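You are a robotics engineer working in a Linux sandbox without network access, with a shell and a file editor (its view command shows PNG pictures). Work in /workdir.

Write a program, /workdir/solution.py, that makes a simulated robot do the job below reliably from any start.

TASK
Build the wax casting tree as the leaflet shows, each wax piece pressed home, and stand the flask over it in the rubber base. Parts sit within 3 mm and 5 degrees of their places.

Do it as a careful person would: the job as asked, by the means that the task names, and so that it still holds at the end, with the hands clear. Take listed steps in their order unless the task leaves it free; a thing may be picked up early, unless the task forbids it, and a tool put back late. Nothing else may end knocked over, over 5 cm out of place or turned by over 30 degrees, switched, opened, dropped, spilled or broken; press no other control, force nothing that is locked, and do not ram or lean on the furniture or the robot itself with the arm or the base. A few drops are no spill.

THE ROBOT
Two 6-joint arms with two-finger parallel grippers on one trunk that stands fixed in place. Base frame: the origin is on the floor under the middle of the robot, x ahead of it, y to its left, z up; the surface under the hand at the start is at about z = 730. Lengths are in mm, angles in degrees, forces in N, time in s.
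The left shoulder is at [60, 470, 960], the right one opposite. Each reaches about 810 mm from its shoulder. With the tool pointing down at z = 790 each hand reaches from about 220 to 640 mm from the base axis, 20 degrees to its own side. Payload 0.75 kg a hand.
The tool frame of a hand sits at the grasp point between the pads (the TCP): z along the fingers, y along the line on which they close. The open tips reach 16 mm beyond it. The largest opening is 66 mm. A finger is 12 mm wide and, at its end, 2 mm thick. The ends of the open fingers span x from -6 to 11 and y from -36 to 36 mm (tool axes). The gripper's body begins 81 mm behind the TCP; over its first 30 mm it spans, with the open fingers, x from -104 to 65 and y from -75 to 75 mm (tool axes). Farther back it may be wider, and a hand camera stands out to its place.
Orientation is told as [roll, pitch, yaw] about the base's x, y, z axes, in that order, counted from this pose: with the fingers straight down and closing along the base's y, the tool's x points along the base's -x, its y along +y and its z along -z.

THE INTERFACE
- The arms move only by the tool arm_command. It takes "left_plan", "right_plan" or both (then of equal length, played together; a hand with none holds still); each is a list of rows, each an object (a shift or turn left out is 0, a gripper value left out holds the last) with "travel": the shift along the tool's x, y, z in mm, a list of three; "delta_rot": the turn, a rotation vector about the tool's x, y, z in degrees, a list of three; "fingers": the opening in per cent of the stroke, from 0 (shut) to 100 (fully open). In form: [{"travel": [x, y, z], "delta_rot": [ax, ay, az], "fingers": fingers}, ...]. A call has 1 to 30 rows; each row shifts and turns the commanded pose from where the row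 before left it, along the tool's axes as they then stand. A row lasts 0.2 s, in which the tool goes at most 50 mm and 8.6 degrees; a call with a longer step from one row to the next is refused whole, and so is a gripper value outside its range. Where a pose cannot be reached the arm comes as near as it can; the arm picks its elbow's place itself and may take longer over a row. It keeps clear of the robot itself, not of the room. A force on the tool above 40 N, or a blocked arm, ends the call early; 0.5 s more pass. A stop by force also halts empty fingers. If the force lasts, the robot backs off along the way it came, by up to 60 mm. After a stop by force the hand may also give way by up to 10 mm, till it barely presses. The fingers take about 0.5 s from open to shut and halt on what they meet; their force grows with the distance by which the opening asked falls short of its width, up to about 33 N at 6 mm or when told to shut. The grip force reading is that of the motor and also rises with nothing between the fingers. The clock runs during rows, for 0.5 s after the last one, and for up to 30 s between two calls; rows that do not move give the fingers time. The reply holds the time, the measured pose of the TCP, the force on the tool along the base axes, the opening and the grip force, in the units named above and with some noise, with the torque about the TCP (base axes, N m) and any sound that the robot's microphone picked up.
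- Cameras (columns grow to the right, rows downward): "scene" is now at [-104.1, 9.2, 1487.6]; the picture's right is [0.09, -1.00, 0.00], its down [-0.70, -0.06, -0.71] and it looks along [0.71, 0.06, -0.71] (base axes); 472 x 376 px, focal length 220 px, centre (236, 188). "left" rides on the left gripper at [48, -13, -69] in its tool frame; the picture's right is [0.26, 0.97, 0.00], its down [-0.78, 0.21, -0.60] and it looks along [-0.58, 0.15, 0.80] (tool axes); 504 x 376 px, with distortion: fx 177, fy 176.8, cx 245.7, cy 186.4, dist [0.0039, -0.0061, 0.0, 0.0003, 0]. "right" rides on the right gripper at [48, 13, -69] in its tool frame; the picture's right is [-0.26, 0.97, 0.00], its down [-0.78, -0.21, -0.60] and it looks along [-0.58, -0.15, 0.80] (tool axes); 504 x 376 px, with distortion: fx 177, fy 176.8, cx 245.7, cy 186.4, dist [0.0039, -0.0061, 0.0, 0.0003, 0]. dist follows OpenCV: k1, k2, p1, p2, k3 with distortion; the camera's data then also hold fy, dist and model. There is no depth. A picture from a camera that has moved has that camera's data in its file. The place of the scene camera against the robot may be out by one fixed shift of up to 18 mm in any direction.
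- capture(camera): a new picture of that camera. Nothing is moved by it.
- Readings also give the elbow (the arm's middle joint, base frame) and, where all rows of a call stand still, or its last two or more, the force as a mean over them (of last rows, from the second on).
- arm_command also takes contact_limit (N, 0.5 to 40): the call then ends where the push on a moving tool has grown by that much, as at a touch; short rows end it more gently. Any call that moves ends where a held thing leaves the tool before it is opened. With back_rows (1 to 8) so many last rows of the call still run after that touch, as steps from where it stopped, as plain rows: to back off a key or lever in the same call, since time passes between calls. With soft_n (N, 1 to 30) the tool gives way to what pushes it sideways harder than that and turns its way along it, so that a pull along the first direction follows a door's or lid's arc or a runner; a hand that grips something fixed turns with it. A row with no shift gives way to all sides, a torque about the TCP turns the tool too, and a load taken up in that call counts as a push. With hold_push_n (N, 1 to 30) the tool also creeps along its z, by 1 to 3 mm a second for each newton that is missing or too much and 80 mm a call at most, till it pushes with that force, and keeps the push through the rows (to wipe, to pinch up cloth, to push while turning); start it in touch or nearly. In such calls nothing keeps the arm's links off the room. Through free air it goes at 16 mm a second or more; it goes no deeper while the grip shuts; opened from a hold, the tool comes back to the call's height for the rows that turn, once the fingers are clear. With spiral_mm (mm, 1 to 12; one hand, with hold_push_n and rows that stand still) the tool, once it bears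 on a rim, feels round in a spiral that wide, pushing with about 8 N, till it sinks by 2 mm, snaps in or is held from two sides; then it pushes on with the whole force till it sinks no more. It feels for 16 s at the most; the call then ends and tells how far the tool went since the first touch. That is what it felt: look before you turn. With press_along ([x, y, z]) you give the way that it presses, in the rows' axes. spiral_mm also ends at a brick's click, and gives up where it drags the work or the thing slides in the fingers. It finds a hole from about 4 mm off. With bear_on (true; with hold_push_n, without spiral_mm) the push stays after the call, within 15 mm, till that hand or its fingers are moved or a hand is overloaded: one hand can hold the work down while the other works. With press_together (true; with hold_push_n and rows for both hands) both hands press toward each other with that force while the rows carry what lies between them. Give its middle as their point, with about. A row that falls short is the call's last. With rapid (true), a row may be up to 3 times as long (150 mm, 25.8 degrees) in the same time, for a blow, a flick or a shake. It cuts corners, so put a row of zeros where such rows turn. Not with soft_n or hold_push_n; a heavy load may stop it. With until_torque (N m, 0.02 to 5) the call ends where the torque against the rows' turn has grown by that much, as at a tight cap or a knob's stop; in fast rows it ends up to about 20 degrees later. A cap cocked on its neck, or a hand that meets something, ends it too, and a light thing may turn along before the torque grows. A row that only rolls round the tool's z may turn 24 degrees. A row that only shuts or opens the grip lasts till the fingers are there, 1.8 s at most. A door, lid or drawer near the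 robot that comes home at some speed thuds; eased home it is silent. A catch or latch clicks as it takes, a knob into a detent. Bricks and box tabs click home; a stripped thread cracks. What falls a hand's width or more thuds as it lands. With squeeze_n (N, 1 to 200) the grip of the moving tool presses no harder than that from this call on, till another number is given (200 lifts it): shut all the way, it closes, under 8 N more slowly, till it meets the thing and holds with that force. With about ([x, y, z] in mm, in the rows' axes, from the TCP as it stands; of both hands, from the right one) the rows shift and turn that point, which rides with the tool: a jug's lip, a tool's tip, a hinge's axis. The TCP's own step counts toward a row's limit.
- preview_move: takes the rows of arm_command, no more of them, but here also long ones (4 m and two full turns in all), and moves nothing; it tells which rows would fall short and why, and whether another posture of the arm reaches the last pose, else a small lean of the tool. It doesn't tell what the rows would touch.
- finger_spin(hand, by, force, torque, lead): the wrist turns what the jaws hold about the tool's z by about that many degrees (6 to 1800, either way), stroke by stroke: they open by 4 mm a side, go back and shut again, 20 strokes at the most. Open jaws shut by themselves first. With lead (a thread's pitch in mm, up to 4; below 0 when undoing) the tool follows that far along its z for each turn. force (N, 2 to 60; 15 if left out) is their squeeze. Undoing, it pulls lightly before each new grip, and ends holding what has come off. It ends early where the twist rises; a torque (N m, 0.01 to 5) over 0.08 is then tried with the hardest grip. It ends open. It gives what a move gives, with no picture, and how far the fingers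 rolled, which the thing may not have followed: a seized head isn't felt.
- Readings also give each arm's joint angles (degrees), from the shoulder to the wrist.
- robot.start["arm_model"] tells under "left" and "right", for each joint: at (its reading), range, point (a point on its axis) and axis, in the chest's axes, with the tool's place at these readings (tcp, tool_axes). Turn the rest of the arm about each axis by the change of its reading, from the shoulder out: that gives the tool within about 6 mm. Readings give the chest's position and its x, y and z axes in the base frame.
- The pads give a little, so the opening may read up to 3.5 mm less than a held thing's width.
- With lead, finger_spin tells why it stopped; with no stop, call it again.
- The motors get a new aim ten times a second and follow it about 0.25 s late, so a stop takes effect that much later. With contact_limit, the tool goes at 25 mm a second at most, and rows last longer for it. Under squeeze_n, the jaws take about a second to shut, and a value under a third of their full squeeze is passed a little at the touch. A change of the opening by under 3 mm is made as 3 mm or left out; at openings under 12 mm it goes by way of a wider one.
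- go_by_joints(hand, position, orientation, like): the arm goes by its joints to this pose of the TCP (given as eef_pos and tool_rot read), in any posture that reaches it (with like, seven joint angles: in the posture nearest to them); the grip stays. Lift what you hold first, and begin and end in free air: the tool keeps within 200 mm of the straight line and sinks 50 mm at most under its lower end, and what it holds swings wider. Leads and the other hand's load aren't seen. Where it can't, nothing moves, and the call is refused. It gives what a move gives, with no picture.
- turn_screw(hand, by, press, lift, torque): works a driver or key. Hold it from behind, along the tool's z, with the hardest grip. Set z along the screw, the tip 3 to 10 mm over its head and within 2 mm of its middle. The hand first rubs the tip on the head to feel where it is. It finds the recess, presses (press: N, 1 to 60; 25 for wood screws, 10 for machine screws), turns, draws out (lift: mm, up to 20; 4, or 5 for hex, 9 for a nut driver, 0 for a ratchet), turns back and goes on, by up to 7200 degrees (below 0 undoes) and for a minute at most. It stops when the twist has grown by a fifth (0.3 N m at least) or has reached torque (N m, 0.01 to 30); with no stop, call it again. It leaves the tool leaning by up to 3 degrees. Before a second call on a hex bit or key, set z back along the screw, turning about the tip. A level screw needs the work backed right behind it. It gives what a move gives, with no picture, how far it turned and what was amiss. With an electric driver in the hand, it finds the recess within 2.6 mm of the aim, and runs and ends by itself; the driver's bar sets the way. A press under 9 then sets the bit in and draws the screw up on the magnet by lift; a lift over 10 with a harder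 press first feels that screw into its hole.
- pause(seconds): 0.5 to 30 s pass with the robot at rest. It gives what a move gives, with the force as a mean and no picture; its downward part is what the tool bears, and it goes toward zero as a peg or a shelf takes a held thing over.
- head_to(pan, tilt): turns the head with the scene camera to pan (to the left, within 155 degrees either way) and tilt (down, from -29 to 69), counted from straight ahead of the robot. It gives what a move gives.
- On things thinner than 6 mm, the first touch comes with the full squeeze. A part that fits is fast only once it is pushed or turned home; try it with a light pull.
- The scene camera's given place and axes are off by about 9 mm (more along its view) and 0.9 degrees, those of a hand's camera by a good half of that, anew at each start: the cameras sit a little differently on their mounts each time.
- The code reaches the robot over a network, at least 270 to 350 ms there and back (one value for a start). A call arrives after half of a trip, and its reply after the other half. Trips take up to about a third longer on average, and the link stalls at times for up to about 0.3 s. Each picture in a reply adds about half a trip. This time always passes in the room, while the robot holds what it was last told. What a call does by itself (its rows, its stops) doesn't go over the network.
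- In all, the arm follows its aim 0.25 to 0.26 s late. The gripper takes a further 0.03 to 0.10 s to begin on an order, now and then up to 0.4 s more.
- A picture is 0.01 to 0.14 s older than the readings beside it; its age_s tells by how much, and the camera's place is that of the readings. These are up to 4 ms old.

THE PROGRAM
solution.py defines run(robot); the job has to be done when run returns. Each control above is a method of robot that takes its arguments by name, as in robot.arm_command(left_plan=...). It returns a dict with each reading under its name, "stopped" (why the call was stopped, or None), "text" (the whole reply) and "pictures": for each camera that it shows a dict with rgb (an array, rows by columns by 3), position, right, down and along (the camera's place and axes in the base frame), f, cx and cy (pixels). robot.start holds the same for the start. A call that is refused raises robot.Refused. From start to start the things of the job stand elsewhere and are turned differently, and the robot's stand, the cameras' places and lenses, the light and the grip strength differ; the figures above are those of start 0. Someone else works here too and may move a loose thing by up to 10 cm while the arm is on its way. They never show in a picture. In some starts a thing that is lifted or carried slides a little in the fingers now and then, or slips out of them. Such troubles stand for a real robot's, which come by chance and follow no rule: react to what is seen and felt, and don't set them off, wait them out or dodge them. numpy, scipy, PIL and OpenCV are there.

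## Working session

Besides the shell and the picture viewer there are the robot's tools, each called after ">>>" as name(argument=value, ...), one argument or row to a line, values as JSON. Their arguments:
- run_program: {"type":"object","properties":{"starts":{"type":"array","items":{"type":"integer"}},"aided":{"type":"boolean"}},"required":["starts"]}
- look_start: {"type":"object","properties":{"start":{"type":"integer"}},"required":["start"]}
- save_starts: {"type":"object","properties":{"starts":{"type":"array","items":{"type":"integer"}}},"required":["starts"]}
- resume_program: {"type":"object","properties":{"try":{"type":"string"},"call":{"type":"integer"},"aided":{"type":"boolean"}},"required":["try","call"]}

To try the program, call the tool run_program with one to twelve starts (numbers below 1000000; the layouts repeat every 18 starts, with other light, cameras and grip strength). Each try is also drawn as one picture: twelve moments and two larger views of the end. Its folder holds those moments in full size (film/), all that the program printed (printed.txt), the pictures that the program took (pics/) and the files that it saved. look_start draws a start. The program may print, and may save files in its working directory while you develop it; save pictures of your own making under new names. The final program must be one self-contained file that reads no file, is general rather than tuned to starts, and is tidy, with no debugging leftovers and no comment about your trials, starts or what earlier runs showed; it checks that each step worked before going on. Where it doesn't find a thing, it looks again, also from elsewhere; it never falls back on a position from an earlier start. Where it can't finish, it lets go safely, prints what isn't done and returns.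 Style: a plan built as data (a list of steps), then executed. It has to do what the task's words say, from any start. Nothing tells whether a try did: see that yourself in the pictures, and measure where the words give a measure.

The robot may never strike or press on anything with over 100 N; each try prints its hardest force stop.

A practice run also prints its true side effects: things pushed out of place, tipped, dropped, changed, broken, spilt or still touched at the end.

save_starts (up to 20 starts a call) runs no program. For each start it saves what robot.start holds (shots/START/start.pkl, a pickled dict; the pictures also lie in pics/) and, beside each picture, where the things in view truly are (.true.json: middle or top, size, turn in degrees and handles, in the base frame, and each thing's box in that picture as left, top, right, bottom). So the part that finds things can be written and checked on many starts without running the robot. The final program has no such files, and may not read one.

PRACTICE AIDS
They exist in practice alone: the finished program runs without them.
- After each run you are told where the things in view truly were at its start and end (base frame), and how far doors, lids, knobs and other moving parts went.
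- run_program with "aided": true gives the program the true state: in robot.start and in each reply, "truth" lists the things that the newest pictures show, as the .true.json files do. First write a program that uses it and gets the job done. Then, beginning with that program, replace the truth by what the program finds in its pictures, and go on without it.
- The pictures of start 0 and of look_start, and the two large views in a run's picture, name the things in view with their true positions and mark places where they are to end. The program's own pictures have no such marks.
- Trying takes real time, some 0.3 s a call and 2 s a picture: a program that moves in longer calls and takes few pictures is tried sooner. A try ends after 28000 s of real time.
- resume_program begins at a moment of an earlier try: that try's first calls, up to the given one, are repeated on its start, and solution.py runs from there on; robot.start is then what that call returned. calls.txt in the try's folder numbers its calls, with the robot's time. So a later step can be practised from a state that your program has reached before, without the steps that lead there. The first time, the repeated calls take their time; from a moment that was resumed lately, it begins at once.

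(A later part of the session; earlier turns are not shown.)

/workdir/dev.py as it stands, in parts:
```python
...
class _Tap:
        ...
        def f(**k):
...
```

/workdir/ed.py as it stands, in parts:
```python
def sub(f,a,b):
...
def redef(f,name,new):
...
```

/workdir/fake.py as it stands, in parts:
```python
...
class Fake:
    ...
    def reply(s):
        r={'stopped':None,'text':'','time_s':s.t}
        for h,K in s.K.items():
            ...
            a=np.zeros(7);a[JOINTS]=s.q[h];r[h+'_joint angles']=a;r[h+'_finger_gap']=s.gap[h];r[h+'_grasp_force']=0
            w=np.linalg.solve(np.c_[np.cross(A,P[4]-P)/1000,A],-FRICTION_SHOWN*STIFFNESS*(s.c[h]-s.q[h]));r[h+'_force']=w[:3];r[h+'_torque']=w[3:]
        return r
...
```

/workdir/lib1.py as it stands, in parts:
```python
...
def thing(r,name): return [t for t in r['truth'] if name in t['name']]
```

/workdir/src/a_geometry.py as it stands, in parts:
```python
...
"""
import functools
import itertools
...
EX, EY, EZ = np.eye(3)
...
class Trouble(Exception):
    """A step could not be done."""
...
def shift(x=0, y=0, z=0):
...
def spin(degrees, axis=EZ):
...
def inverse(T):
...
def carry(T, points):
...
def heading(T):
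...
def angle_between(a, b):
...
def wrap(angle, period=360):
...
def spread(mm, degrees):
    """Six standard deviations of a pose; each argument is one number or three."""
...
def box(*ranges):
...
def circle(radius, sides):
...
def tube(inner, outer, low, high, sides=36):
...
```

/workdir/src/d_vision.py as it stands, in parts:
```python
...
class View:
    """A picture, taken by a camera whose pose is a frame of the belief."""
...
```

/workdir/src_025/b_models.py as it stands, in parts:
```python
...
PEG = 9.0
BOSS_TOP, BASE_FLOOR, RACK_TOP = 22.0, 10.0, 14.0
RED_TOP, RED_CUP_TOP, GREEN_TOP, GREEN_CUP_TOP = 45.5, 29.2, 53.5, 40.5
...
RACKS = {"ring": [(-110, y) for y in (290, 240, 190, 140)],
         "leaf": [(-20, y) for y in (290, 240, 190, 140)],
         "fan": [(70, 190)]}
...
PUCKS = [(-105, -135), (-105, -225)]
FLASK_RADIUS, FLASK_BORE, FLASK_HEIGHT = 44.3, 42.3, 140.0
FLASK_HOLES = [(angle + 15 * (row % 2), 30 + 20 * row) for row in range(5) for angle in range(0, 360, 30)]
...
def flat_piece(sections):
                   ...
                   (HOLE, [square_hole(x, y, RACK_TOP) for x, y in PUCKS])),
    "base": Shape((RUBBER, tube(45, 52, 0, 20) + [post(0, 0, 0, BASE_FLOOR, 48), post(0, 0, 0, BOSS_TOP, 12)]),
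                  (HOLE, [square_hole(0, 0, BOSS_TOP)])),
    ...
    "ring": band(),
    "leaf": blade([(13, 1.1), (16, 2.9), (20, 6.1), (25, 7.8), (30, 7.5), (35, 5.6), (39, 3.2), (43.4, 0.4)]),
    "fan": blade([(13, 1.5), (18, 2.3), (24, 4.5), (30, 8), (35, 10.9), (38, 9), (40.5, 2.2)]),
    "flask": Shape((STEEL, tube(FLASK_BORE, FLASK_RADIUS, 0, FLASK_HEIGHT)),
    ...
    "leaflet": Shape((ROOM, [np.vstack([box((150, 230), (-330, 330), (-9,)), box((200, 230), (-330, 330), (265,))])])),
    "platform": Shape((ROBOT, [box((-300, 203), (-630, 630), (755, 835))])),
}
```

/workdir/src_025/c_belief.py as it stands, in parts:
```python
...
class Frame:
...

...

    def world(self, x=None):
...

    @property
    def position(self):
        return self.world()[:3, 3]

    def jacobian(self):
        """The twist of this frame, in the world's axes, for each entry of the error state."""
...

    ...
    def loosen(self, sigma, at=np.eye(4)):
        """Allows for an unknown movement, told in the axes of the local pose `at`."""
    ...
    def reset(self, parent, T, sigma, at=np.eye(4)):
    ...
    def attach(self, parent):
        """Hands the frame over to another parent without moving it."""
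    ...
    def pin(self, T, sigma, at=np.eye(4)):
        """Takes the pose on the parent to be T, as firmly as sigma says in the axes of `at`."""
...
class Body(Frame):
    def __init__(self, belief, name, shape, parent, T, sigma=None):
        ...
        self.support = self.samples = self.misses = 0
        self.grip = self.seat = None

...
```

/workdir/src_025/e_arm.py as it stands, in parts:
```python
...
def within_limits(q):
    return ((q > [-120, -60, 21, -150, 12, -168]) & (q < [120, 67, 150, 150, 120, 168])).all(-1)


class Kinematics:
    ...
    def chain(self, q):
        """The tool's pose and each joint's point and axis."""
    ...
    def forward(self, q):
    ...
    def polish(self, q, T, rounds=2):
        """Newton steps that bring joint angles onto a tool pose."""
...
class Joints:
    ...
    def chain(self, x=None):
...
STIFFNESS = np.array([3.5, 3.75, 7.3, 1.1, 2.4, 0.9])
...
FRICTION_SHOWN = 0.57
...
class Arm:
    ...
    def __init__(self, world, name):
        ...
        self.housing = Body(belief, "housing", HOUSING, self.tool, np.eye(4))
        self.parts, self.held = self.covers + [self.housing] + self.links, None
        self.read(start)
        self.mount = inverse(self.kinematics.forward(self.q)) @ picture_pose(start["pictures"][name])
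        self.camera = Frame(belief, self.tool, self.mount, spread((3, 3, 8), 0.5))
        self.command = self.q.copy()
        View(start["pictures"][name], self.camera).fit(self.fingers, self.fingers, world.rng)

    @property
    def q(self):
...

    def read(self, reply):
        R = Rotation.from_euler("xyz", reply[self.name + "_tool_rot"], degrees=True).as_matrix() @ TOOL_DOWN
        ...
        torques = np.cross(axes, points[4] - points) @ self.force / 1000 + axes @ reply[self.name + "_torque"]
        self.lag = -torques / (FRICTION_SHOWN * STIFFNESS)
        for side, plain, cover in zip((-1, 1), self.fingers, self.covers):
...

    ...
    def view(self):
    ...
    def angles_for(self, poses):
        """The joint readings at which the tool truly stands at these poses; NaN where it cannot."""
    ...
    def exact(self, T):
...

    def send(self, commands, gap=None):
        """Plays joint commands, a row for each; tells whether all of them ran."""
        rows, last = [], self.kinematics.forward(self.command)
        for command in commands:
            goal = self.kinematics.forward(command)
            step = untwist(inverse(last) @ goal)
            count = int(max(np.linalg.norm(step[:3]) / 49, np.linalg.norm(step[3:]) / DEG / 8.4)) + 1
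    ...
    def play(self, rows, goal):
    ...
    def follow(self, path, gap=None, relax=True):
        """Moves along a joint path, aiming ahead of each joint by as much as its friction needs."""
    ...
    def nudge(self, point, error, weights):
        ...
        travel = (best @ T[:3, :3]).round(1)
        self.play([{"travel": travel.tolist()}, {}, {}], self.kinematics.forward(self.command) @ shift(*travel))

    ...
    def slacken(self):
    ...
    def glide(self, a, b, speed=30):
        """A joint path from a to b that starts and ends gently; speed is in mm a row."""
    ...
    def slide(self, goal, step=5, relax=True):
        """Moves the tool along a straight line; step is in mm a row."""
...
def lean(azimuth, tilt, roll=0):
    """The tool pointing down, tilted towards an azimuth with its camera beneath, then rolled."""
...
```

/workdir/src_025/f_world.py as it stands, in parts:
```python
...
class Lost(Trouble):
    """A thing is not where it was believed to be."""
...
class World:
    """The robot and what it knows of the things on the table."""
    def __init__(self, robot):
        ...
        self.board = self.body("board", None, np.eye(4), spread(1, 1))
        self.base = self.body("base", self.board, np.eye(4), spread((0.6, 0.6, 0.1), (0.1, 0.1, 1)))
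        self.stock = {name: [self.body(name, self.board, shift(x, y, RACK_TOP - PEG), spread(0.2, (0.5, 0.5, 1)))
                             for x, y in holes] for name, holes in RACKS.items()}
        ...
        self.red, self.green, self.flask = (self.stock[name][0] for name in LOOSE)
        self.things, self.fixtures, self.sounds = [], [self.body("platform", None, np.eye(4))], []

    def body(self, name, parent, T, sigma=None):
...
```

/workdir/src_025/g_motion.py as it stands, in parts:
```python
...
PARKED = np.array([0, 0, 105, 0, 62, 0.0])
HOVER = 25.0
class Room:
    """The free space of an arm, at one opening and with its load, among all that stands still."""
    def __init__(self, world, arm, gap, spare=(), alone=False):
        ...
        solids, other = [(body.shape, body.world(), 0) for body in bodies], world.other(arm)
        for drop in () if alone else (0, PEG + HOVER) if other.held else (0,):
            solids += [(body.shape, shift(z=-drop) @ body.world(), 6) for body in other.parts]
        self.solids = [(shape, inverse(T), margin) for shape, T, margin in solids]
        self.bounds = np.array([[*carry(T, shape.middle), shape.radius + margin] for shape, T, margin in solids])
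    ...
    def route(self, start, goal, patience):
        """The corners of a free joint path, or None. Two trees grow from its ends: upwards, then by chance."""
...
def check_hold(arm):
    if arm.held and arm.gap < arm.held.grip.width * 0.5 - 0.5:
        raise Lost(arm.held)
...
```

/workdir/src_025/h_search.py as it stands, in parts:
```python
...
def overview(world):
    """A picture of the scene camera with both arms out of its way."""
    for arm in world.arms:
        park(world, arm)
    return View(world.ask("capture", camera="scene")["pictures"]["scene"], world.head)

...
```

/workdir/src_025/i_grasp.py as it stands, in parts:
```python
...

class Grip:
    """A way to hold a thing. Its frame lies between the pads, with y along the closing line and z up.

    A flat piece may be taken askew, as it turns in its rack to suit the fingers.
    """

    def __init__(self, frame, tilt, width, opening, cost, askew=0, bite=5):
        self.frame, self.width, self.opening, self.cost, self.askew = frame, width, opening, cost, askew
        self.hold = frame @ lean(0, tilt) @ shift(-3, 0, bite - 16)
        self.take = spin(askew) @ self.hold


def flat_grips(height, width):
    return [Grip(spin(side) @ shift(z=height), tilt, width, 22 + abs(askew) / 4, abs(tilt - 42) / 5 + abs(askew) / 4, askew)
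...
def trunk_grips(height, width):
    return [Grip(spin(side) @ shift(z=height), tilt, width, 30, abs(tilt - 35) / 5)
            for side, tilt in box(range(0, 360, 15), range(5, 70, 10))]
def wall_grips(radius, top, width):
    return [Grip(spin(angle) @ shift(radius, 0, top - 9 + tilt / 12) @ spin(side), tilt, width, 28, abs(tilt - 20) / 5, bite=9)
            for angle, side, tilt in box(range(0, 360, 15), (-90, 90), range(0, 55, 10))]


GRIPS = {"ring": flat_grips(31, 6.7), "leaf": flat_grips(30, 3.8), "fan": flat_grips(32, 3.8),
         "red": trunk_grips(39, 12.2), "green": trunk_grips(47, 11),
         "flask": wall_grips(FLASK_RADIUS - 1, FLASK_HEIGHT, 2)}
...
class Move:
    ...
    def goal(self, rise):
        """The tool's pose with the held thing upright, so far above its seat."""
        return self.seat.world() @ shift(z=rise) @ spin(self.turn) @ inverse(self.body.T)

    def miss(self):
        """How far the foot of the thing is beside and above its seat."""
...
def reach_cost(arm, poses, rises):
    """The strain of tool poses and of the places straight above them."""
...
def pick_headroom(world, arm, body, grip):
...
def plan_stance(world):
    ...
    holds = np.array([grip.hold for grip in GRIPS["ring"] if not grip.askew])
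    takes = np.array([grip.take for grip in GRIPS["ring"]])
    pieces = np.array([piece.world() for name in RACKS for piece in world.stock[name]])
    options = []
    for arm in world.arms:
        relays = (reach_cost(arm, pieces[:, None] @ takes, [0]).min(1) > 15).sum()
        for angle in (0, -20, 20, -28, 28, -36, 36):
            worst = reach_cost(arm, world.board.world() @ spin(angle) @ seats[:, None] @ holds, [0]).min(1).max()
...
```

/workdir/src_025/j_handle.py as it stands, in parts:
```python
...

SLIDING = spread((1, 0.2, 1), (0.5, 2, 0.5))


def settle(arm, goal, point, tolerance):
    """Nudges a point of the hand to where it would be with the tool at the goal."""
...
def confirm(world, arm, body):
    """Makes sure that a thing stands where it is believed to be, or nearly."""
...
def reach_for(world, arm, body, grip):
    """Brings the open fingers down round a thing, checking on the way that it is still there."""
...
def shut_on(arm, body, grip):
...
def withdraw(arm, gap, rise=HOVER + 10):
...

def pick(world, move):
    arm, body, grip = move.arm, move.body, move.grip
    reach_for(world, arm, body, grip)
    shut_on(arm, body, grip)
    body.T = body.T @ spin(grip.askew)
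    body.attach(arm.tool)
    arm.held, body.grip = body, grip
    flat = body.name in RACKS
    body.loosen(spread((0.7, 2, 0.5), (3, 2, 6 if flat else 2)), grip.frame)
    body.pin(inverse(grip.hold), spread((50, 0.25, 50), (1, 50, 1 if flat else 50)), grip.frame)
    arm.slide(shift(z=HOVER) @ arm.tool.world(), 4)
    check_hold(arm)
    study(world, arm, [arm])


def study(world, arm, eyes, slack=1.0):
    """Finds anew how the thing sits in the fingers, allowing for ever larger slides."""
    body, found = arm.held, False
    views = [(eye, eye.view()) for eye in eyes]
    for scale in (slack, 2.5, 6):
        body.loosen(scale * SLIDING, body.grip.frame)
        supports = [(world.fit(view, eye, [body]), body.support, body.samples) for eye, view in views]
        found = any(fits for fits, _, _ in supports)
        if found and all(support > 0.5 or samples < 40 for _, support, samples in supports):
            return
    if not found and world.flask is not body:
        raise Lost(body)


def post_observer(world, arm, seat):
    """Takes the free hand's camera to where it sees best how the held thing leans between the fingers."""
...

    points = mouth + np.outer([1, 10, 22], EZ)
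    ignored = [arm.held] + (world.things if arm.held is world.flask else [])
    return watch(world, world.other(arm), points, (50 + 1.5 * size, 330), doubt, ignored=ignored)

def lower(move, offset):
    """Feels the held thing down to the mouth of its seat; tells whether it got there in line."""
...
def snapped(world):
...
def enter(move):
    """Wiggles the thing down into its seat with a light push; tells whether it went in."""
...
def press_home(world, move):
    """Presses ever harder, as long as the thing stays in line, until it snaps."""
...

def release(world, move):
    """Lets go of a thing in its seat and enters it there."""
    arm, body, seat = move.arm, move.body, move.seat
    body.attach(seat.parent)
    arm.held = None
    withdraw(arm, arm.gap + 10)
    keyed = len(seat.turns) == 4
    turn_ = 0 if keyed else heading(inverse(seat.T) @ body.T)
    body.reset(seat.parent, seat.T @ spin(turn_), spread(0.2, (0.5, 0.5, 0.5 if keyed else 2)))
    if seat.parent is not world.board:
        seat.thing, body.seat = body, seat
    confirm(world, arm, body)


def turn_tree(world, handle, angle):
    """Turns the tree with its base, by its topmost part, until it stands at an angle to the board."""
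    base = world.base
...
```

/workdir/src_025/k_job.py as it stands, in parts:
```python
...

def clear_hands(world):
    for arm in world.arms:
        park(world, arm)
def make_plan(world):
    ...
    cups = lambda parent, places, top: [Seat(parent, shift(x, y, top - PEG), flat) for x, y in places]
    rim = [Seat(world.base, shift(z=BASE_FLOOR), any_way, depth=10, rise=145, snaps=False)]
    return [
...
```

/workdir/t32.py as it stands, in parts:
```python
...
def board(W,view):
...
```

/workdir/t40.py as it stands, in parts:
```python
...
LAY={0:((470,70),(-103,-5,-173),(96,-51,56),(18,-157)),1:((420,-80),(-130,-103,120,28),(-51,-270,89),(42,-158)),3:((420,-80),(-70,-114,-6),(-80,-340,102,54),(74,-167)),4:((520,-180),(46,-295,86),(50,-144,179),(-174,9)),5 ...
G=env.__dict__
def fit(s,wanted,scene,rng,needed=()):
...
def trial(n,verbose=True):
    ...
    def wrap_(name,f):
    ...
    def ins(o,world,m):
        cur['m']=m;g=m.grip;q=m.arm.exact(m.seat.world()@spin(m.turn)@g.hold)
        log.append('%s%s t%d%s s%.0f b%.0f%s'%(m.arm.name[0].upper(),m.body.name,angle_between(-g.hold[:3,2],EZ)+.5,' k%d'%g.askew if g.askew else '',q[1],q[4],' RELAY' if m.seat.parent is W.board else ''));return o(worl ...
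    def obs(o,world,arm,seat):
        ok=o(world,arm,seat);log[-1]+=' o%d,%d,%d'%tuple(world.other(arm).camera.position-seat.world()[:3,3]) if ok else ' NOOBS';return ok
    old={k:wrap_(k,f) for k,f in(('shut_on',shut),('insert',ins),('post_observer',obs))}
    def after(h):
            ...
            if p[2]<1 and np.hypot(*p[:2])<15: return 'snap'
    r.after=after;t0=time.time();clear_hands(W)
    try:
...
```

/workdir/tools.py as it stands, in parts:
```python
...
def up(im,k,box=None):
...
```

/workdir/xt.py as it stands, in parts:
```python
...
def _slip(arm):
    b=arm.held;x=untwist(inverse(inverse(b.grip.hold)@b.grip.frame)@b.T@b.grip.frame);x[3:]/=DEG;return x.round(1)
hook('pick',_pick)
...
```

```bash
cd /workdir; export OMP_NUM_THREADS=1 OPENBLAS_NUM_THREADS=1; cat > e8.py <<'E'
from ed import *
# models
sub('b','BOSS_TOP, BASE_FLOOR, RACK_TOP = 22.0, 10.0, 14.0','BOSS_TOP, BASE_FLOOR, BASE_RIM, RACK_TOP = 22.0, 8.0, 20.0, 14.0')
sub('b','tube(45, 52, 0, 20) +','tube(45, 52, 0, BASE_RIM) +')
sub('b','FLASK_RADIUS, FLASK_BORE, FLASK_HEIGHT = 44.3, 42.3, 140.0','FLASK_RADIUS, FLASK_BORE, FLASK_HEIGHT, FLASK_WEIGHT = 44.3, 42.3, 140.0, 4.5')
redef('b','blade','''
def blade(taper, widths):
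    """A leaf-like piece with a lens-shaped section, from its half widths at several heights."""
    lens = np.sign(circle(1, 12)[1:]) * np.abs(circle(1, 12)[1:]) ** 0.8
    return flat_piece([np.c_[lens * [2 + taper * (width - 7), width], np.full(12, z)] for z, width in widths])
''')
sub('b','''blade([(13, 1.1), (16, 2.9), (20, 6.1), (25, 7.8), (30, 7.5), (35, 5.6), (39, 3.2), (43.4, 0.4)])''','''blade(0.09, [(13, 0.9), (16, 3.2), (20, 6.5), (25, 8.2), (30, 7.9), (35, 6.2), (39, 3.9), (43.4, 0.4)])''')
sub('b','''blade([(13, 1.5), (18, 2.3), (24, 4.5), (30, 8), (35, 10.9), (38, 9), (40.5, 2.2)])''','''blade(0, [(13, 1.45), (18, 2.45), (24, 4.45), (30, 7.5), (35, 10.5), (38, 9.8), (40.9, 2.2)])''')
sub('b','''[box((-300, 203), (-630, 630), (755, 835))])),''','''[box((-300, 203), (-630, 630), (755, 835)), box((-300, -60), (-90, 90), (835, 1550))])),''')
# arm
sub('e','((q > [-120, -60, 21, -150, 12, -168]) & (q < [120, 67, 150, 150, 120, 168]))','((q > [-100, -60, 21, -150, 12, -168]) & (q < [100, 67, 150, 150, 120, 168]))')
sub('e','''        self.parts, self.held = self.covers + [self.housing] + self.links, None
''','''        self.parts = self.covers + [self.housing] + self.links
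        self.move, self.weight, self.droop = None, 0, np.zeros(6)
''')
sub('e','''    def read(self, reply):''','''    @property
    def held(self):
        return self.move and self.move.body

    def read(self, reply):''')
sub('e','self.lag = -torques / (FRICTION_SHOWN * STIFFNESS)','self.lag = -(torques / STIFFNESS + self.droop) / FRICTION_SHOWN')
sub('e','''    def send(self, commands, gap=None):
        """Plays joint commands, a row for each; tells whether all of them ran."""
        rows, last = [], self.kinematics.forward(self.command)
        for command in commands:
            goal = self.kinematics.forward(command)
''','''    def droop_at(self, q):
        """How far ahead each joint has to be aimed to bear the weight of the held thing."""
        if not self.weight:
            return np.zeros(6)
        T, points, axes = self.kinematics.chain(q)
        levers = np.cross(axes, carry(T @ self.held.T, self.held.shape.middle) - points)[:, 2]
        return self.weight * levers / 1000 / STIFFNESS

    def send(self, commands, gap=None):
        """Plays joint commands, a row for each; tells whether all of them ran."""
        rows, last = [], self.kinematics.forward(self.command + self.droop)
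        for command in commands:
            self.droop = self.droop_at(command)
            goal = self.kinematics.forward(command + self.droop)
''')
sub('e','''                self.command = self.q.copy()
                return False
        self.command = self.kinematics.polish(self.command, goal)
''','''                self.command = self.q - self.droop
                return False
        self.command = self.kinematics.polish(self.command + self.droop, goal) - self.droop
''')
sub('e','''        self.play([{"travel": travel.tolist()}, {}, {}], self.kinematics.forward(self.command) @ shift(*travel))''','''        goal = self.kinematics.forward(self.command + self.droop) @ shift(*travel)
        self.play([{"travel": travel.tolist()}, {}, {}], goal)''')
# world
sub('f','spread((0.6, 0.6, 0.1), (0.1, 0.1, 1)))','spread((0.6, 0.6, 0.1), (0.1, 0.1, 0.4)))')
sub('f','spread(0.2, (0.5, 0.5, 1)))','spread(0.2, (0.5, 0.5, 0.3)))')
sub('f','''        self.things, self.fixtures, self.sounds = [], [self.body("platform", None, np.eye(4))], []''','''        self.things, self.fixtures, self.sounds = [], [self.body("platform", None, np.eye(4))], []
        self.head = self.builder = None''')
redef('f','World.look','')
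sub('c','self.grip = self.seat = None','self.seat = None')
# motion
sub('g','''        for drop in () if alone else (0, PEG + HOVER) if other.held else (0,):
            solids += [(body.shape, shift(z=-drop) @ body.world(), 6) for body in other.parts]
''','''        descent, parts = (other.move.seat.rise, other.parts + [other.held]) if other.held else (0, other.parts)
        for drop in () if alone else np.linspace(0, descent, int(descent / 35 + 1.9)):
            solids += [(body.shape, shift(z=-drop) @ body.world(), 6) for body in parts]
''')
sub('g','arm.gap < arm.held.grip.width * 0.5 - 0.5','arm.gap < arm.move.grip.width * 0.5 - 0.5')
redef('g','travel','''
def is_parked(arm):
    return np.abs(arm.q - PARKED).max() < 5


def travel(world, arm, goal, gap=None, speed=35, first=True):
    """Takes an arm to a posture round all obstacles; an empty hand goes to the given opening.

    An arm that comes first has the other one parked if that is in its way.
    """
    other = world.other(arm)
    first = first and not other.held and not is_parked(other)
    for _ in range(3):
        corners = Room(world, arm, max(arm.gap, gap or 0)).route(arm.q, goal, 16 if first else 300)
        if corners:
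            done = arm.follow([q for a, b in zip(corners, corners[1:]) for q in arm.glide(a, b, speed)], gap)
            check_hold(arm)
            if done:
                return
        elif first:
            first = False
            with contextlib.suppress(Trouble):
                park(world, other)
        else:
            break
    raise Trouble(f"the {arm.name} arm finds no free way")
''')
redef('g','park','''
def park(world, arm, first=False):
    if not is_parked(arm):
        travel(world, arm, PARKED, speed=45, first=first)


def clear_hands(world):
    for arm in world.arms:
        park(world, arm, first=True)
''')
sub('a','import functools','import contextlib\nimport functools')
sub('h','''    for arm in world.arms:
        park(world, arm)
    return View(''','''    clear_hands(world)
    return View(''')
sub('h','''    for arm in world.arms:
        park(world, arm)
    world.things = [''','''    clear_hands(world)
    world.things = [''')
redef('k','clear_hands','')
# grips
redef('i','Grip','''
class Grip:
    """A way to hold a thing. Its frame lies between the pads, with y along the closing line and z up.

    A ring may be taken askew, as it turns in its rack to suit the fingers.
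    """

    def __init__(self, frame, tilt, width, opening, cost, askew=0, bite=5):
        self.frame, self.width, self.opening, self.cost, self.askew = frame, width, opening, cost, askew
        self.hold = frame @ lean(0, tilt) @ shift(-3, 0, bite - 16)
        self.take = spin(askew) @ self.hold
''')
redef('i','flat_grips','''
def flat_grips(height, width, turns=(0,)):
    return [Grip(spin(side) @ shift(z=height), tilt, width, 22 + abs(askew) / 4, abs(tilt - 42) / 5 + abs(askew) / 4, askew)
            for side, tilt, askew in box((-90, 90), range(22, 63, 5), turns)]
''')
sub('i','GRIPS = {"ring": flat_grips(31, 6.7), "leaf": flat_grips(30, 3.8), "fan": flat_grips(32, 3.8),','GRIPS = {"ring": flat_grips(31, 6.7, (0, -9, 9, -17, 17, -25, 25)),\n         "leaf": flat_grips(30, 3.8), "fan": flat_grips(32, 3.8),')
sub('i','''        return self.seat.world() @ shift(z=rise) @ spin(self.turn) @ inverse(self.body.T)''','''        return self.seat.world() @ shift(z=rise) @ spin(self.turn) @ inverse(self.body.T)''')
sub('i','takes = np.array([grip.take for grip in GRIPS["ring"]])\n    pieces = np.array([piece.world() for name in RACKS for piece in world.stock[name]])\n',
 'pieces = [piece.world() @ np.array([grip.take for grip in GRIPS[name]]) for name in RACKS for piece in world.stock[name]]\n')
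sub('i','relays = (reach_cost(arm, pieces[:, None] @ takes, [0]).min(1) > 15).sum()','relays = sum(reach_cost(arm, takes, [0]).min() > 15 for takes in pieces)')
# handling
redef('j','pick','''
def pick(world, move):
    arm, body, grip = move.arm, move.body, move.grip
    reach_for(world, arm, body, grip)
    shut_on(arm, body, grip)
    body.T = body.T @ spin(grip.askew)
    body.attach(arm.tool)
    arm.move, arm.weight = move, FLASK_WEIGHT * (body is world.flask)
    turning, aligned = {"ring": (6, 1), "leaf": (0.6, 50), "fan": (0.6, 50)}.get(body.name, (2, 50))
    body.loosen(spread((0.7, 2, 0.5), (3, 2, turning)), grip.frame)
    body.pin(inverse(grip.hold), spread((50, 0.25, 50), (4 if arm.weight else 1, 50, aligned)), grip.frame)
    arm.slide(shift(z=HOVER) @ arm.tool.world(), 4)
    check_hold(arm)
    study(world, arm, [arm])
''')
redef('j','study','''
def study(world, arm, eyes, slack=1.0):
    """Finds anew how the thing sits in the fingers, allowing for ever larger slides."""
    body, found = arm.held, False
    views, clear = [(eye, eye.view()) for eye in eyes], 0.42 if body is world.flask else 0.5
    for scale in (slack, 2.5, 6):
        body.loosen(scale * spread((1, 0.2, 1), (0.5, 2, 0.12 if body.name in RACKS else 0.5)), arm.move.grip.frame)
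        supports = [(world.fit(view, eye, [body]), body.support, body.samples) for eye, view in views]
        found = any(fits for fits, _, _ in supports)
        if found and all(support > clear or samples < 40 for _, support, samples in supports):
            return
    if not found and world.flask is not body:
        raise Lost(body)
''')
sub('j','SLIDING = spread((1, 0.2, 1), (0.5, 2, 0.5))\n\n\n','')
sub('j','''    points = mouth + np.outer([1, 10, 22], EZ)
    ignored = [arm.held] + (world.things if arm.held is world.flask else [])
''','''    heights, ignored = ([1, 60, 120], world.things) if arm.held is world.flask else ([1, 10, 22], [arm.held])
    points = mouth + np.outer(heights, EZ)
''')
redef('j','insert','''
def line_up(world, move, eyes, rise):
    move.arm.slide(move.goal(rise), 4, relax=False)
    study(world, move.arm, eyes, 0.3)


def insert(world, move):
    """Takes the held thing to its seat and presses it home."""
    arm, seat = move.arm, move.seat
    travel(world, arm, arm.exact(move.goal(seat.rise)))
    eyes = [world.other(arm), arm] if post_observer(world, arm, seat) else [arm]
    study(world, arm, eyes)
    for rise in np.arange(seat.rise, seat.depth + 25, -25)[1:]:
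        line_up(world, move, eyes, rise)
        settle(arm, move.goal(move.miss()[1]), move.body.T[:3, 3], 1.5)
    world.sounds, entered = [], False
    for attempt in range(6):
        if not entered:
            line_up(world, move, eyes, seat.depth + 9)
        if (entered or lower(move, world.rng.normal(0, 0.2 * attempt, 2))) and enter(move) and seat.snaps:
            press_home(world, move)
        arm.slacken()
        world.base.loosen(spread((0.3, 0.3, 0), (0, 0, 0.7)))
        if snapped(world):
            return
        study(world, arm, eyes, 1.5)
        aside, height = move.miss()
        entered = aside < 2.5 and -3 < height < seat.depth - 4
        if entered and height < 2 and not seat.snaps:
            return
        if not entered:
            arm.slide(shift(z=seat.depth + 12 - height) @ arm.tool.world(), 4)
            study(world, arm, eyes)
    raise Trouble(f"the {move.body.name} does not go in")
''')
redef('j','release','''
def release(world, move):
    """Lets go of a thing in its seat and enters it there."""
    arm, body, seat = move.arm, move.body, move.seat
    if arm.weight:
        arm.weight = 0
        arm.slacken()
    body.attach(seat.parent)
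    arm.move = None
    turn_ = wrap(heading(inverse(seat.T) @ body.T), 90 if body in (world.red, world.green) else 360)
    body.reset(seat.parent, seat.T @ spin(turn_), spread(0.2, (0.5, 0.5, 1)))
    if seat.parent is not world.board:
        seat.thing, body.seat = body, seat
    withdraw(arm, arm.gap + 10)
    confirm(world, arm, body)
''')
sub('k','''            arm.held = None
''','''            arm.move, arm.weight = None, 0
''')
sub('k','depth=10, rise=145','depth=BASE_RIM - BASE_FLOOR, rise=145')
E
python3 e8.py; sed -i 's/b=arm.held;x=untwist(inverse(inverse(b.grip.hold)@b.grip.frame)@b.T@b.grip.frame)/b=arm.held;g=arm.move.grip;x=untwist(inverse(inverse(g.hold)@g.frame)@b.T@g.frame)/' xt.py; (python3 t40.py 4 6 7 1 > o1.txt 2>&1 &); python3 t40.py 11 15 9 16; sleep 15; cat o1.txt
```

```text
Trying again: no way to take the fan to its place.
Trying again: no way to take the fan to its place.
Trying again: no way to take the fan to its place.
Trying again: no way to take the fan to its place.
Trying again: no way to take the fan to its place.
Trying again: no way to take the fan to its place.
11 cpu 26 sim 813 calls 233 pics 117 Rred t35 s52 b63 o-130,78,155; TURN 0; Lring t42 s51 b53 RELAY o96,-105,101; Rring t22 k-17 s49 b58 o-165,97,95; Rring t32 s50 b56 o-115,67,91; Rring t42 s41 b47 o-109,58,144; Rring t52 k-9 s45 b55 o-130,59,139; Rgreen t35 s47 b67 o-137,23,114; Rleaf t42 s45 b56 o-98,52,44; Rleaf t47 s39 b52 o-72,58,52; Lleaf t42 s42 b53 RELAY o55,-94,58; Rleaf t42 s36 b53 o-88,61,94; Lleaf t42 s42 b53 RELAY o-100,-26,43; Rleaf t42 s42 b57 o-130,58,87; FAIL press the fan into the top: no way to take the fan to its place
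Trying again: the flask does not go in.
Trying again: the right arm finds no free way.
Trying again: the right arm finds no free way.
Trying again: the right arm finds no free way.
Trying again: the right arm finds no free way.
Trying again: the right arm finds no free way.
15 cpu 49 sim 1146 calls 378 pics 167 Rred t35 s43 b55 o-192,40,132; TURN 0; Rring t27 s40 b47 o-99,67,64; Rring t42 s42 b48 o-106,83,92; Rring t52 s37 b47 o-178,81,55; Rring t47 s37 b48 o-81,72,97; Rgreen t35 s39 b60 o-151,38,149; Rleaf t42 s36 b50 o-131,48,59; Rleaf t42 s31 b46 o-165,24,75; Rleaf t47 s30 b49 o-136,45,103; Lleaf t42 s35 b30 RELAY o-102,-46,62; Rleaf t42 s34 b51 o-118,69,63; Lfan t42 s35 b30 RELAY o-110,-64,85; Rfan t37 s31 b50 o-113,56,45; Rflask t20 s25 b49 o-199,62,125; Rflask t20 s25 b49; Rflask t20 s25 b49; Rflask t20 s25 b49; Rflask t20 s25 b49; Rflask t20 s25 b49; FAIL stand the flask in the base: the right arm finds no free way
Trying again: the flask does not go in.
Trying again: the right arm finds no free way.
Trying again: the right arm finds no free way.
Trying again: the flask does not go in.
Trying again: the right arm finds no free way.
Trying again: the right arm finds no free way.
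9 cpu 45 sim 1309 calls 477 pics 203 Rred t35 s52 b67 o57,188,74; TURN 20; Lring t47 s60 b27 o-96,-90,58; Lring t42 s58 b33 o-107,-102,77; Lring t42 s53 b26 o-135,-60,47; Lring t42 s50 b25 o-140,-34,69; Rgreen t35 s40 b51 o-102,42,47; Lleaf t42 s53 b36 o-119,-63,48; Lleaf t47 s54 b32 o-115,-80,50; Lleaf t42 s48 b33 o-96,-101,67; Lleaf t42 s46 b29 o-134,-59,68; Lfan t37 s52 b44 o-131,-47,54; Rflask t20 s32 b56 o-3,164,178; Rflask t20 s32 b56; Rflask t20 s32 b56; Rflask t20 s32 b56 o23,159,156; Rflask t20 s32 b56; Rflask t20 s32 b56; FAIL stand the flask in the base: the right arm finds no free way
Trying again: the flask does not go in.
Trying again: the right arm finds no free way.
Trying again: the right arm finds no free way.
Trying again: the flask does not go in.
Trying again: the right arm finds no free way.
Trying again: the right arm finds no free way.
16 cpu 37 sim 1321 calls 480 pics 203 Rred t35 s48 b56 o-131,13,48; TURN 20; Lring t47 s60 b27 o-126,-63,71; Lring t42 s58 b33 o-81,-91,36; Lring t42 s53 b26 o-127,-18,31; Lring t42 s50 b25 o-94,-80,46; Rgreen t35 s40 b51 o-136,-20,35; Lleaf t42 s54 b36 o-72,-76,34; Lleaf t47 s54 b32 o-54,-75,31; Lleaf t42 s48 b33 o-101,-76,60; Lleaf t42 s46 b29 o-94,-81,59; Lfan t37 s52 b44 o-81,-78,35; Rflask t20 s32 b50 o-178,104,147; Rflask t20 s32 b50; Rflask t20 s32 b50; Rflask t20 s32 b50 o-171,108,142; Rflask t20 s32 b50; Rflask t20 s32 b50; FAIL stand the flask in the base: the right arm finds no free way
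Trying again: no way to take the fan to its place.
Trying again: no way to take the fan to its place.
Trying again: no way to take the fan to its place.
Trying again: no way to take the fan to its place.
Trying again: no way to take the fan to its place.
Trying again: no way to take the fan to its place.
4 cpu 20 sim 706 calls 201 pics 99 Rred t35 s43 b50 o-134,78,127; TURN 0; Rring t22 s44 b55 o-111,95,71; Rring t42 s46 b55 o-114,108,59; Rring t42 s38 b49 o-120,74,131; Rring t42 s41 b53 o-157,122,130; Rgreen t35 s31 b33 o-52,164,52; Rleaf t42 s41 b57 o-129,50,54; Rleaf t42 s35 b53 o-152,50,85; Rleaf t47 s34 b56 o-160,76,94; Lleaf t42 s40 b35 RELAY o67,-75,38; Rleaf t42 s39 b59 o-170,87,97; FAIL press the fan into the top: no way to take the fan to its place
Trying again: no way to take the fan to its place.
Trying again: no way to take the fan to its place.
Trying again: no way to take the fan to its place.
Trying again: no way to take the fan to its place.
Trying again: no way to take the fan to its place.
Trying again: no way to take the fan to its place.
6 cpu 20 sim 594 calls 180 pics 94 Rred t45 s60 b28 o-104,100,76; TURN 28; Lring t47 s59 b29 o-75,-85,40; Lring t42 s58 b35 o-120,-111,57; Lring t42 s52 b28 o-108,-56,31; Lring t42 s50 b28 o-110,-69,34; Lgreen t35 s53 b39 o-61,-92,34; Lleaf t42 s52 b37 o-95,-66,42; Lleaf t47 s54 b34 o-49,-76,31; Lleaf t42 s48 b36 o-94,-83,60; Lleaf t42 s45 b31 o-68,-108,48; FAIL press the fan into the top: no way to take the fan to its place
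Trying again: no way to take the fan to its place.
Trying again: no way to take the fan to its place.
Trying again: no way to take the fan to its place.
Trying again: no way to take the fan to its place.
Trying again: no way to take the fan to its place.
Trying again: no way to take the fan to its place.
7 cpu 22 sim 597 calls 179 pics 94 Rred t35 s55 b32 o-51,124,69; TURN 28; Lring t52 s66 b28 o-69,-77,45; Lring t52 s62 b27 o-94,-106,39; Lring t47 s58 b25 o-93,-92,53; Lring t42 s56 b31 o-116,-71,61; Rgreen t35 s52 b40 o-25,106,30; Lleaf t52 s57 b27 o-65,-79,48; Lleaf t52 s61 b32 o-71,-71,61; Lleaf t42 s56 b40 o-91,-83,57; Lleaf t42 s52 b35 o-69,-78,43; FAIL press the fan into the top: no way to take the fan to its place
Trying again: the flask does not go in.
Trying again: the right arm finds no free way.
Trying again: the flask does not go in.
Trying again: the flask does not go in.
Trying again: the right arm finds no free way.
Trying again: the right arm finds no free way.
1 cpu 58 sim 1635 calls 621 pics 259 Rred t35 s41 b49 o-128,27,60; TURN 0; Lring t42 s58 b42 o-145,-31,45; Lring t42 s57 b43 o-111,-44,75; Lring t42 s50 b35 o-80,-49,52; Lring t42 s49 b37 o-133,-6,60; Rgreen t35 s37 b57 o56,113,33; Lleaf t42 s49 b42 o-130,17,34; Lleaf t42 s55 b48 o-89,-47,30; Lleaf t42 s49 b45 o-139,-2,38; Lleaf t42 s44 b39 o-95,-58,58; Lfan t37 s49 b50 o-107,-45,32; Rflask t20 s27 b57 o-199,0,140; Rflask t20 s27 b57; Rflask t20 s27 b57 o-207,11,120; Rflask t20 s27 b57 o-192,22,144; Rflask t20 s27 b57; Rflask t20 s27 b57; FAIL stand the flask in the base: the right arm finds no free way
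```

```bash
cd /workdir; export OMP_NUM_THREADS=1 OPENBLAS_NUM_THREADS=1; grep -h PICK runs/02[2345]*/trace.txt | grep -v "askew 0" | cut -c1-120; grep -l "askew -\?[1-9]" runs/*/trace.txt;  python3 t55.py 024_start11 024_start7 | cut -c1-330
```

```text
[138 376s] PICK left ring at [-109.8  190.1    4.8] tilt 42 askew 25 to [27.   0.  20.2]  cpu 77
[84 219s] PICK right ring at [-110.3  140.     4.9] tilt 22 askew -17 to [ 0.  27.  20.2]  cpu 48
[177 439s] PICK right ring at [-110.   290.2    4.7] tilt 52 askew -9 to [  0.  -27.   20.2]  cpu 76
runs/024_start1/trace.txt
runs/024_start11/trace.txt
024_start11
ring o(t0 T0 e-0) (t-0 T0 e0) (t-20 T-20 e-21) (t-20 T-20 e-20) (t-20 T-20 e-21) (t-20 T-20 e-20) (t-20 T-20 e-20) o(t-37 T-19 e-19) (t-37 T-38 e-38) (t1 T0 e-1) (t1 T0 e-1) (t1 T0 e-1) (t2 T1 e-0) (t1 T1 e-0)
ring o(t-2 T0 e-2) (t-1 T-1 e-1) (t-1 T0 e-1) (t-1 T0 e-1) (t-1 T0 e-1) (t1 T1 e1) (t1 T1 e1)
ring o(t1 T0 e1) (t1 T1 e1) (t-1 T-1 e-0) (t-1 T-1 e-1) (t-1 T-1 e-1) (t0 T0 e-1) (t0 T0 e-1)
ring o(t-8 T0 e1) (t-8 T-9 e-9) (t0 T-1 e0) (t0 T0 e2) (t0 T0 e1) (t-1 T-2 e-0) (t-1 T-2 e-0)
024_start7
ring o(t-3 T0 e-3) (t-3 T-2 e-3) (t26 T27 e25) (t26 T27 e25) (t26 T27 e25) (t28 T29 e26) (t28 T29 e26)
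ring o(t-0 T0 e-0) (t-1 T0 e-0) (t26 T27 e25) (t26 T27 e24) (t26 T27 e24) (t29 T29 e26) (t29 T29 e26)
ring o(t0 T0 e0) (t0 T0 e1) (t26 T26 e25) (t26 T26 e25) (t26 T26 e24) (t29 T28 e27) (t29 T28 e27)
ring o(t0 T0 e0) (t0 T0 e-1) (t26 T26 e24) (t26 T26 e24) (t26 T26 e24) (t27 T27 e25) (t27 T27 e25)
leaf o(t2 T0 e2) (t2 T0 e5) (t23 T21 e28) (t23 T21 e28) (t23 T21 e29)
```

```bash
cd /workdir; export OMP_NUM_THREADS=1 OPENBLAS_NUM_THREADS=1; cat > e9.py <<'E'
from ed import *
redef('i','Grip','''
class Grip:
    """A way to hold a thing. Its frame lies between the pads, with y along the closing line and z up.

    aligns tells, in degrees about the frame's axes, how truly the pads line the thing up.
    """

    def __init__(self, frame, tilt, width, opening, cost, aligns, askew=0, bite=5):
        self.frame, self.width, self.opening, self.cost = frame, width, opening, cost
        self.aligns, self.askew = np.array(aligns), askew
        self.hold = frame @ lean(0, tilt) @ shift(-3, 0, bite - 16)
        self.take = spin(askew) @ self.hold
''')
redef('i','flat_grips','''
def face_grips(height, width, swivels=False):
    """Grips on the faces of a flat piece; one that swivels in its rack to suit the pads may be taken askew."""
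    aligns, turns = ((1, 50, 1), (0, -9, 9, -17, 17, -25, 25)) if swivels else ((1, 50, 50), (0,))
    return [Grip(spin(side) @ shift(z=height), tilt, width, 22 + abs(askew) / 4,
                 abs(tilt - 42) / 5 + abs(askew) / 4, aligns, askew)
            for side, tilt, askew in box((-90, 90), range(22, 63, 5), turns)]


def edge_grips(height, width):
    return [Grip(spin(side) @ shift(z=height), tilt, width, width + 14, 8 + abs(tilt - 42) / 5, (50, 50, 50))
            for side, tilt in box((0, 180), range(22, 73, 5))]
''')
sub('i','tilt, width, 30, abs(tilt - 35) / 5)','tilt, width, 30, abs(tilt - 35) / 5, (1, 50, 50))')
sub('i','''    return [Grip(spin(angle) @ shift(radius, 0, top - 9 + tilt / 12) @ spin(side), tilt, width, 28, abs(tilt - 20) / 5, bite=9)
''','''    return [Grip(spin(angle) @ shift(radius, 0, top - 9 + tilt / 12) @ spin(side), tilt, width, 28,
                 abs(tilt - 20) / 5, (4, 50, 50), bite=9)
''')
sub('i','''GRIPS = {"ring": flat_grips(31, 6.7, (0, -9, 9, -17, 17, -25, 25)),
         "leaf": flat_grips(30, 3.8), "fan": flat_grips(32, 3.8),''','''GRIPS = {"ring": face_grips(31, 6.7, swivels=True) + edge_grips(25, 21.6),
         "leaf": face_grips(30, 3.8) + edge_grips(26.5, 16.2),
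         "fan": face_grips(32, 3.8) + edge_grips(35.5, 20.8),''')
sub('j','''    turning, aligned = {"ring": (6, 1), "leaf": (0.6, 50), "fan": (0.6, 50)}.get(body.name, (2, 50))
    body.loosen(spread((0.7, 2, 0.5), (3, 2, turning)), grip.frame)
    body.pin(inverse(grip.hold), spread((50, 0.25, 50), (4 if arm.weight else 1, 50, aligned)), grip.frame)
''','''    turning = 6 if grip.aligns[2] < 5 else 0.6 if body.name in RACKS else 2
    body.loosen(spread((0.7, 2, 0.5), (3, 2, turning)), grip.frame)
    body.pin(inverse(grip.hold), spread((50, 0.25, 50), grip.aligns), grip.frame)
''')
sub('i','for angle in (0, -20, 20, -28, 28, -36, 36):','for angle in (0,):')
sub('t40.py',"' k%d'%g.askew if g.askew else ''","' k%d'%g.askew if g.askew else ' EDGE' if g.width>15 else ''")
sub('t40.py',"    old={k:wrap_(k,f) for k,f in(","""    def ent(o,m):
        if m.seat.snaps: return o(m)
        m.arm.slide(m.goal(0));return True
    old={k:wrap_(k,f) for k,f in(('enter',ent),""")
sub('fake.py',"r[h+'_force']=w[:3]","r[h+'_force']=w[:3]")
sub('t40.py',"G=env.__dict__","G=env.__dict__;G['FLASK_WEIGHT']=0")
E
python3 e9.py; (python3 t40.py 4 6 7 1 > o1.txt 2>&1 &); python3 t40.py 11 15 9 16; sleep 15; cat o1.txt
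```

```text
11 cpu 27 sim 1007 calls 290 pics 152 Rred t35 s52 b63 o-130,78,155; TURN 0; Lring t42 s51 b53 RELAY o96,-105,101; Rring t22 k-17 s49 b58 o-165,97,95; Rring t32 s50 b56 o-114,67,91; Rring t42 s41 b47 o-116,71,139; Rring t52 k-9 s45 b54 o-127,62,134; Rgreen t35 s47 b67 o-155,45,120; Rleaf t42 s45 b56 o-105,52,34; Rleaf t47 s39 b52 o-131,29,89; Lleaf t42 s42 b53 RELAY o-140,19,64; Rleaf t42 s36 b53 o-100,57,88; Lleaf t42 s42 b53 RELAY o61,-105,65; Rleaf t42 s42 b57 o-171,41,90; Lfan t42 EDGE s42 b43 RELAY o77,-87,63; Rfan t32 s39 b58 o-139,34,73; Rflask t20 s34 b51 o-148,127,94
15 cpu 32 sim 934 calls 266 pics 134 Rred t35 s43 b55 o-192,40,132; TURN 0; Rring t27 s40 b47 o-99,67,64; Rring t42 s42 b48 o-106,83,92; Rring t52 s37 b47 o-178,81,55; Rring t47 s37 b48 o-81,72,97; Rgreen t35 s39 b60 o-151,38,149; Rleaf t42 s36 b50 o-131,48,59; Rleaf t42 s31 b46 o-165,24,75; Rleaf t47 s30 b49 o-136,45,103; Lleaf t42 s35 b30 RELAY o-102,-46,62; Rleaf t42 s34 b51 o-118,69,63; Lfan t42 s35 b30 RELAY o-110,-64,85; Rfan t37 s31 b50 o-104,54,54; Rflask t20 s27 b45 o-118,187,108
9 cpu 25 sim 755 calls 221 pics 116 Rred t35 s52 b67 o57,188,74; TURN 0; Lring t52 s65 b44 o-116,-39,69; Lring t52 s66 b47 o-131,-40,37; Lring t42 s57 b43 o-133,-22,52; Lring t42 s57 b45 o-126,0,46; Rgreen t35 s42 b57 o53,134,82; Lleaf t47 s56 b46 o-81,-46,36; Lleaf t57 s62 b46 o-101,-25,45; Lleaf t47 s56 b49 o-123,-5,68; Lleaf t42 s51 b47 o-134,-19,35; Lfan t42 s57 b54 o-79,-38,28; Rflask t20 s33 b62 o-21,187,144
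16 cpu 19 sim 744 calls 219 pics 116 Rred t35 s48 b56 o-131,13,48; TURN 0; Lring t52 s65 b43 o-74,-40,54; Lring t52 s66 b46 o-112,-45,63; Lring t42 s57 b43 o-123,-18,34; Lring t42 s57 b45 o-120,-55,52; Rgreen t35 s42 b57 o48,129,34; Lleaf t47 s56 b46 o-99,-50,45; Lleaf t57 s62 b46 o-95,-37,32; Lleaf t47 s57 b50 o-133,-34,46; Lleaf t42 s51 b47 o-148,-30,49; Lfan t42 s57 b54 o-132,-6,37; Rflask t20 s32 b57 o-203,-18,158
Trying again: no way to take the fan to its place.
Trying again: no way to take the fan to its place.
Trying again: no way to take the fan to its place.
Trying again: no way to take the fan to its place.
Trying again: no way to take the fan to its place.
Trying again: no way to take the fan to its place.
4 cpu 23 sim 701 calls 200 pics 99 Rred t35 s43 b50 o-134,78,127; TURN 0; Rring t22 s44 b55 o-111,95,71; Rring t42 s46 b55 o-114,108,59; Rring t42 s38 b49 o-120,74,131; Rring t42 s41 b53 o-157,122,130; Rgreen t35 s31 b33 o-52,164,52; Rleaf t42 s41 b57 o-129,50,54; Rleaf t42 s35 b53 o-152,50,85; Rleaf t47 s34 b56 o-160,76,94; Lleaf t42 s40 b35 RELAY o67,-75,38; Rleaf t42 s39 b59 o-170,87,97; FAIL press the fan into the top: no way to take the fan to its place
Trying again: no way to take the ring to its place.
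Trying again: no way to take the ring to its place.
Trying again: no way to take the ring to its place.
Trying again: no way to take the ring to its place.
Trying again: no way to take the ring to its place.
Trying again: no way to take the ring to its place.
6 cpu 3 sim 66 calls 19 pics 9 Rred t45 s60 b28 o-104,100,76; TURN 0; FAIL press the rings into the red cups: no way to take the ring to its place
Trying again: no way to take the ring to its place.
Trying again: no way to take the ring to its place.
Trying again: no way to take the ring to its place.
Trying again: no way to take the ring to its place.
Trying again: no way to take the ring to its place.
Trying again: no way to take the ring to its place.
7 cpu 3 sim 68 calls 19 pics 9 Rred t35 s55 b32 o-51,124,69; TURN 0; FAIL press the rings into the red cups: no way to take the ring to its place
1 cpu 30 sim 854 calls 249 pics 134 Rred t35 s41 b49 o-128,27,60; TURN 0; Lring t42 s58 b42 o-145,-31,45; Lring t42 s57 b43 o-111,-44,75; Lring t42 s50 b35 o-80,-49,52; Lring t42 s49 b37 o-133,-6,60; Rgreen t35 s37 b57 o56,113,33; Lleaf t42 s49 b42 o-130,17,34; Lleaf t42 s55 b48 o-89,-47,30; Lleaf t42 s49 b45 o-139,-2,38; Lleaf t42 s44 b39 o-95,-58,58; Lfan t37 s49 b50 o-107,-45,32; Rflask t20 s27 b57 o-193,-79,128
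```

```bash
cd /workdir; export OMP_NUM_THREADS=1 OPENBLAS_NUM_THREADS=1; cat > t61.py <<'E'
from t40 import *
def mkw(n):
    r=Fake(n);W=World(r);b,red,green,fl=LAY[n];W.board.T=shift(*b,739)
    W.things=[W.board,W.base];W.fixtures+=[W.body(k,W.board,np.eye(4)) for k in('table','leaflet')];return W
if __name__=='__main__':
  for n in (4,6,7,11):
    W=mkw(n);f=W.stock['fan'][0];W.things.append(f);print('layout',n,np.linalg.norm(W.left.kinematics.upper),np.linalg.norm(W.left.kinematics.fore),W.left.kinematics.wrist)
    for arm in W.arms:
        for g in GRIPS['fan']:
            T=f.world()@g.take;c=reach_cost(arm,T[None],(0,HOVER))[0]
            if c<1e9: print(' ',arm.name,'edge' if g.width>15 else 'face','tilt %.0f cost %.1f room %.1f'%(angle_between(-g.hold[:3,2],EZ),c,pick_headroom(W,arm,f,g)),arm.angles_for(T[None])[0].round())
E
python3 t61.py
```

```text
layout 4 305.83569118073837 299.99268325784783 [  -0.03   -0.01 -199.72]
layout 6 305.8406447809053 299.99596664067485 [  -0.08   -0.02 -199.71]
  left edge tilt 22 cost 1.5 room 8.0 [ 27.  57.  52. -13.  52.  33.]
  left edge tilt 27 cost 0.2 room 8.0 [ 28.  54.  60. -18.  44.  39.]
  left edge tilt 32 cost 0.0 room 8.0 [ 29.  52.  66. -26.  36.  46.]
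  left edge tilt 37 cost 0.0 room 8.0 [ 30.  50.  71. -36.  30.  57.]
  left edge tilt 42 cost 0.4 room 8.0 [ 31.  49.  76. -51.  26.  71.]
  left edge tilt 47 cost 1.0 room 8.0 [ 31.  49.  79. -69.  24.  89.]
  left edge tilt 52 cost 0.8 room 8.0 [ 32.  49.  82. -88.  25. 108.]
  left edge tilt 57 cost 0.2 room 8.0 [  33.   50.   85. -103.   28.  124.]
  left edge tilt 62 cost 0.3 room 7.5 [  33.   51.   87. -115.   32.  136.]
  left edge tilt 67 cost 1.7 room -1.3 [  34.   53.   88. -123.   38.  144.]
  left edge tilt 72 cost 3.8 room -9.9 [  34.   54.   88. -129.   44.  150.]
layout 7 305.82781103097864 300.0593607942328 [  -0.05   -0.05 -199.72]
  left edge tilt 22 cost 10.9 room 8.0 [ 32.  65.  36. -13.  61.  36.]
  left edge tilt 27 cost 4.5 room 8.0 [ 32.  61.  46. -18.  51.  41.]
  left edge tilt 32 cost 1.9 room 8.0 [ 33.  58.  54. -25.  44.  48.]
  left edge tilt 37 cost 0.8 room 8.0 [ 34.  56.  60. -34.  37.  57.]
  left edge tilt 42 cost 0.4 room 8.0 [ 35.  54.  65. -46.  33.  68.]
  left edge tilt 47 cost 0.2 room 8.0 [ 36.  54.  69. -60.  30.  83.]
  left edge tilt 52 cost 0.2 room 8.0 [ 37.  54.  73. -75.  29.  98.]
  left edge tilt 57 cost 0.3 room 8.0 [ 37.  54.  75. -90.  31. 113.]
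  left edge tilt 62 cost 0.6 room 7.4 [  38.   55.   77. -102.   34.  125.]
  left edge tilt 67 cost 1.4 room -1.4 [  39.   57.   78. -112.   38.  134.]
  left edge tilt 72 cost 3.3 room -10.0 [  39.   58.   79. -119.   43.  141.]
layout 11 305.8826735858045 300.04354683945485 [  -0.12   -0.03 -199.71]
  left edge tilt 32 cost 10.4 room 8.0 [ 44.  65.  39. -27.  55.  56.]
  left edge tilt 37 cost 6.6 room 8.0 [ 45.  62.  47. -35.  49.  63.]
  left edge tilt 42 cost 4.7 room 8.0 [ 46.  61.  52. -44.  44.  72.]
  left edge tilt 47 cost 3.8 room 8.0 [ 47.  60.  57. -54.  42.  82.]
  left edge tilt 52 cost 3.7 room 8.0 [ 48.  60.  60. -65.  40.  93.]
  left edge tilt 57 cost 4.0 room 8.0 [ 49.  60.  63. -75.  41. 103.]
  left edge tilt 62 cost 4.9 room 7.6 [ 50.  61.  64. -85.  43. 113.]
  left edge tilt 67 cost 6.5 room -1.1 [ 51.  62.  65. -94.  45. 121.]
  left edge tilt 72 cost 8.8 room -9.7 [  51.   64.   66. -101.   49.  127.]
```

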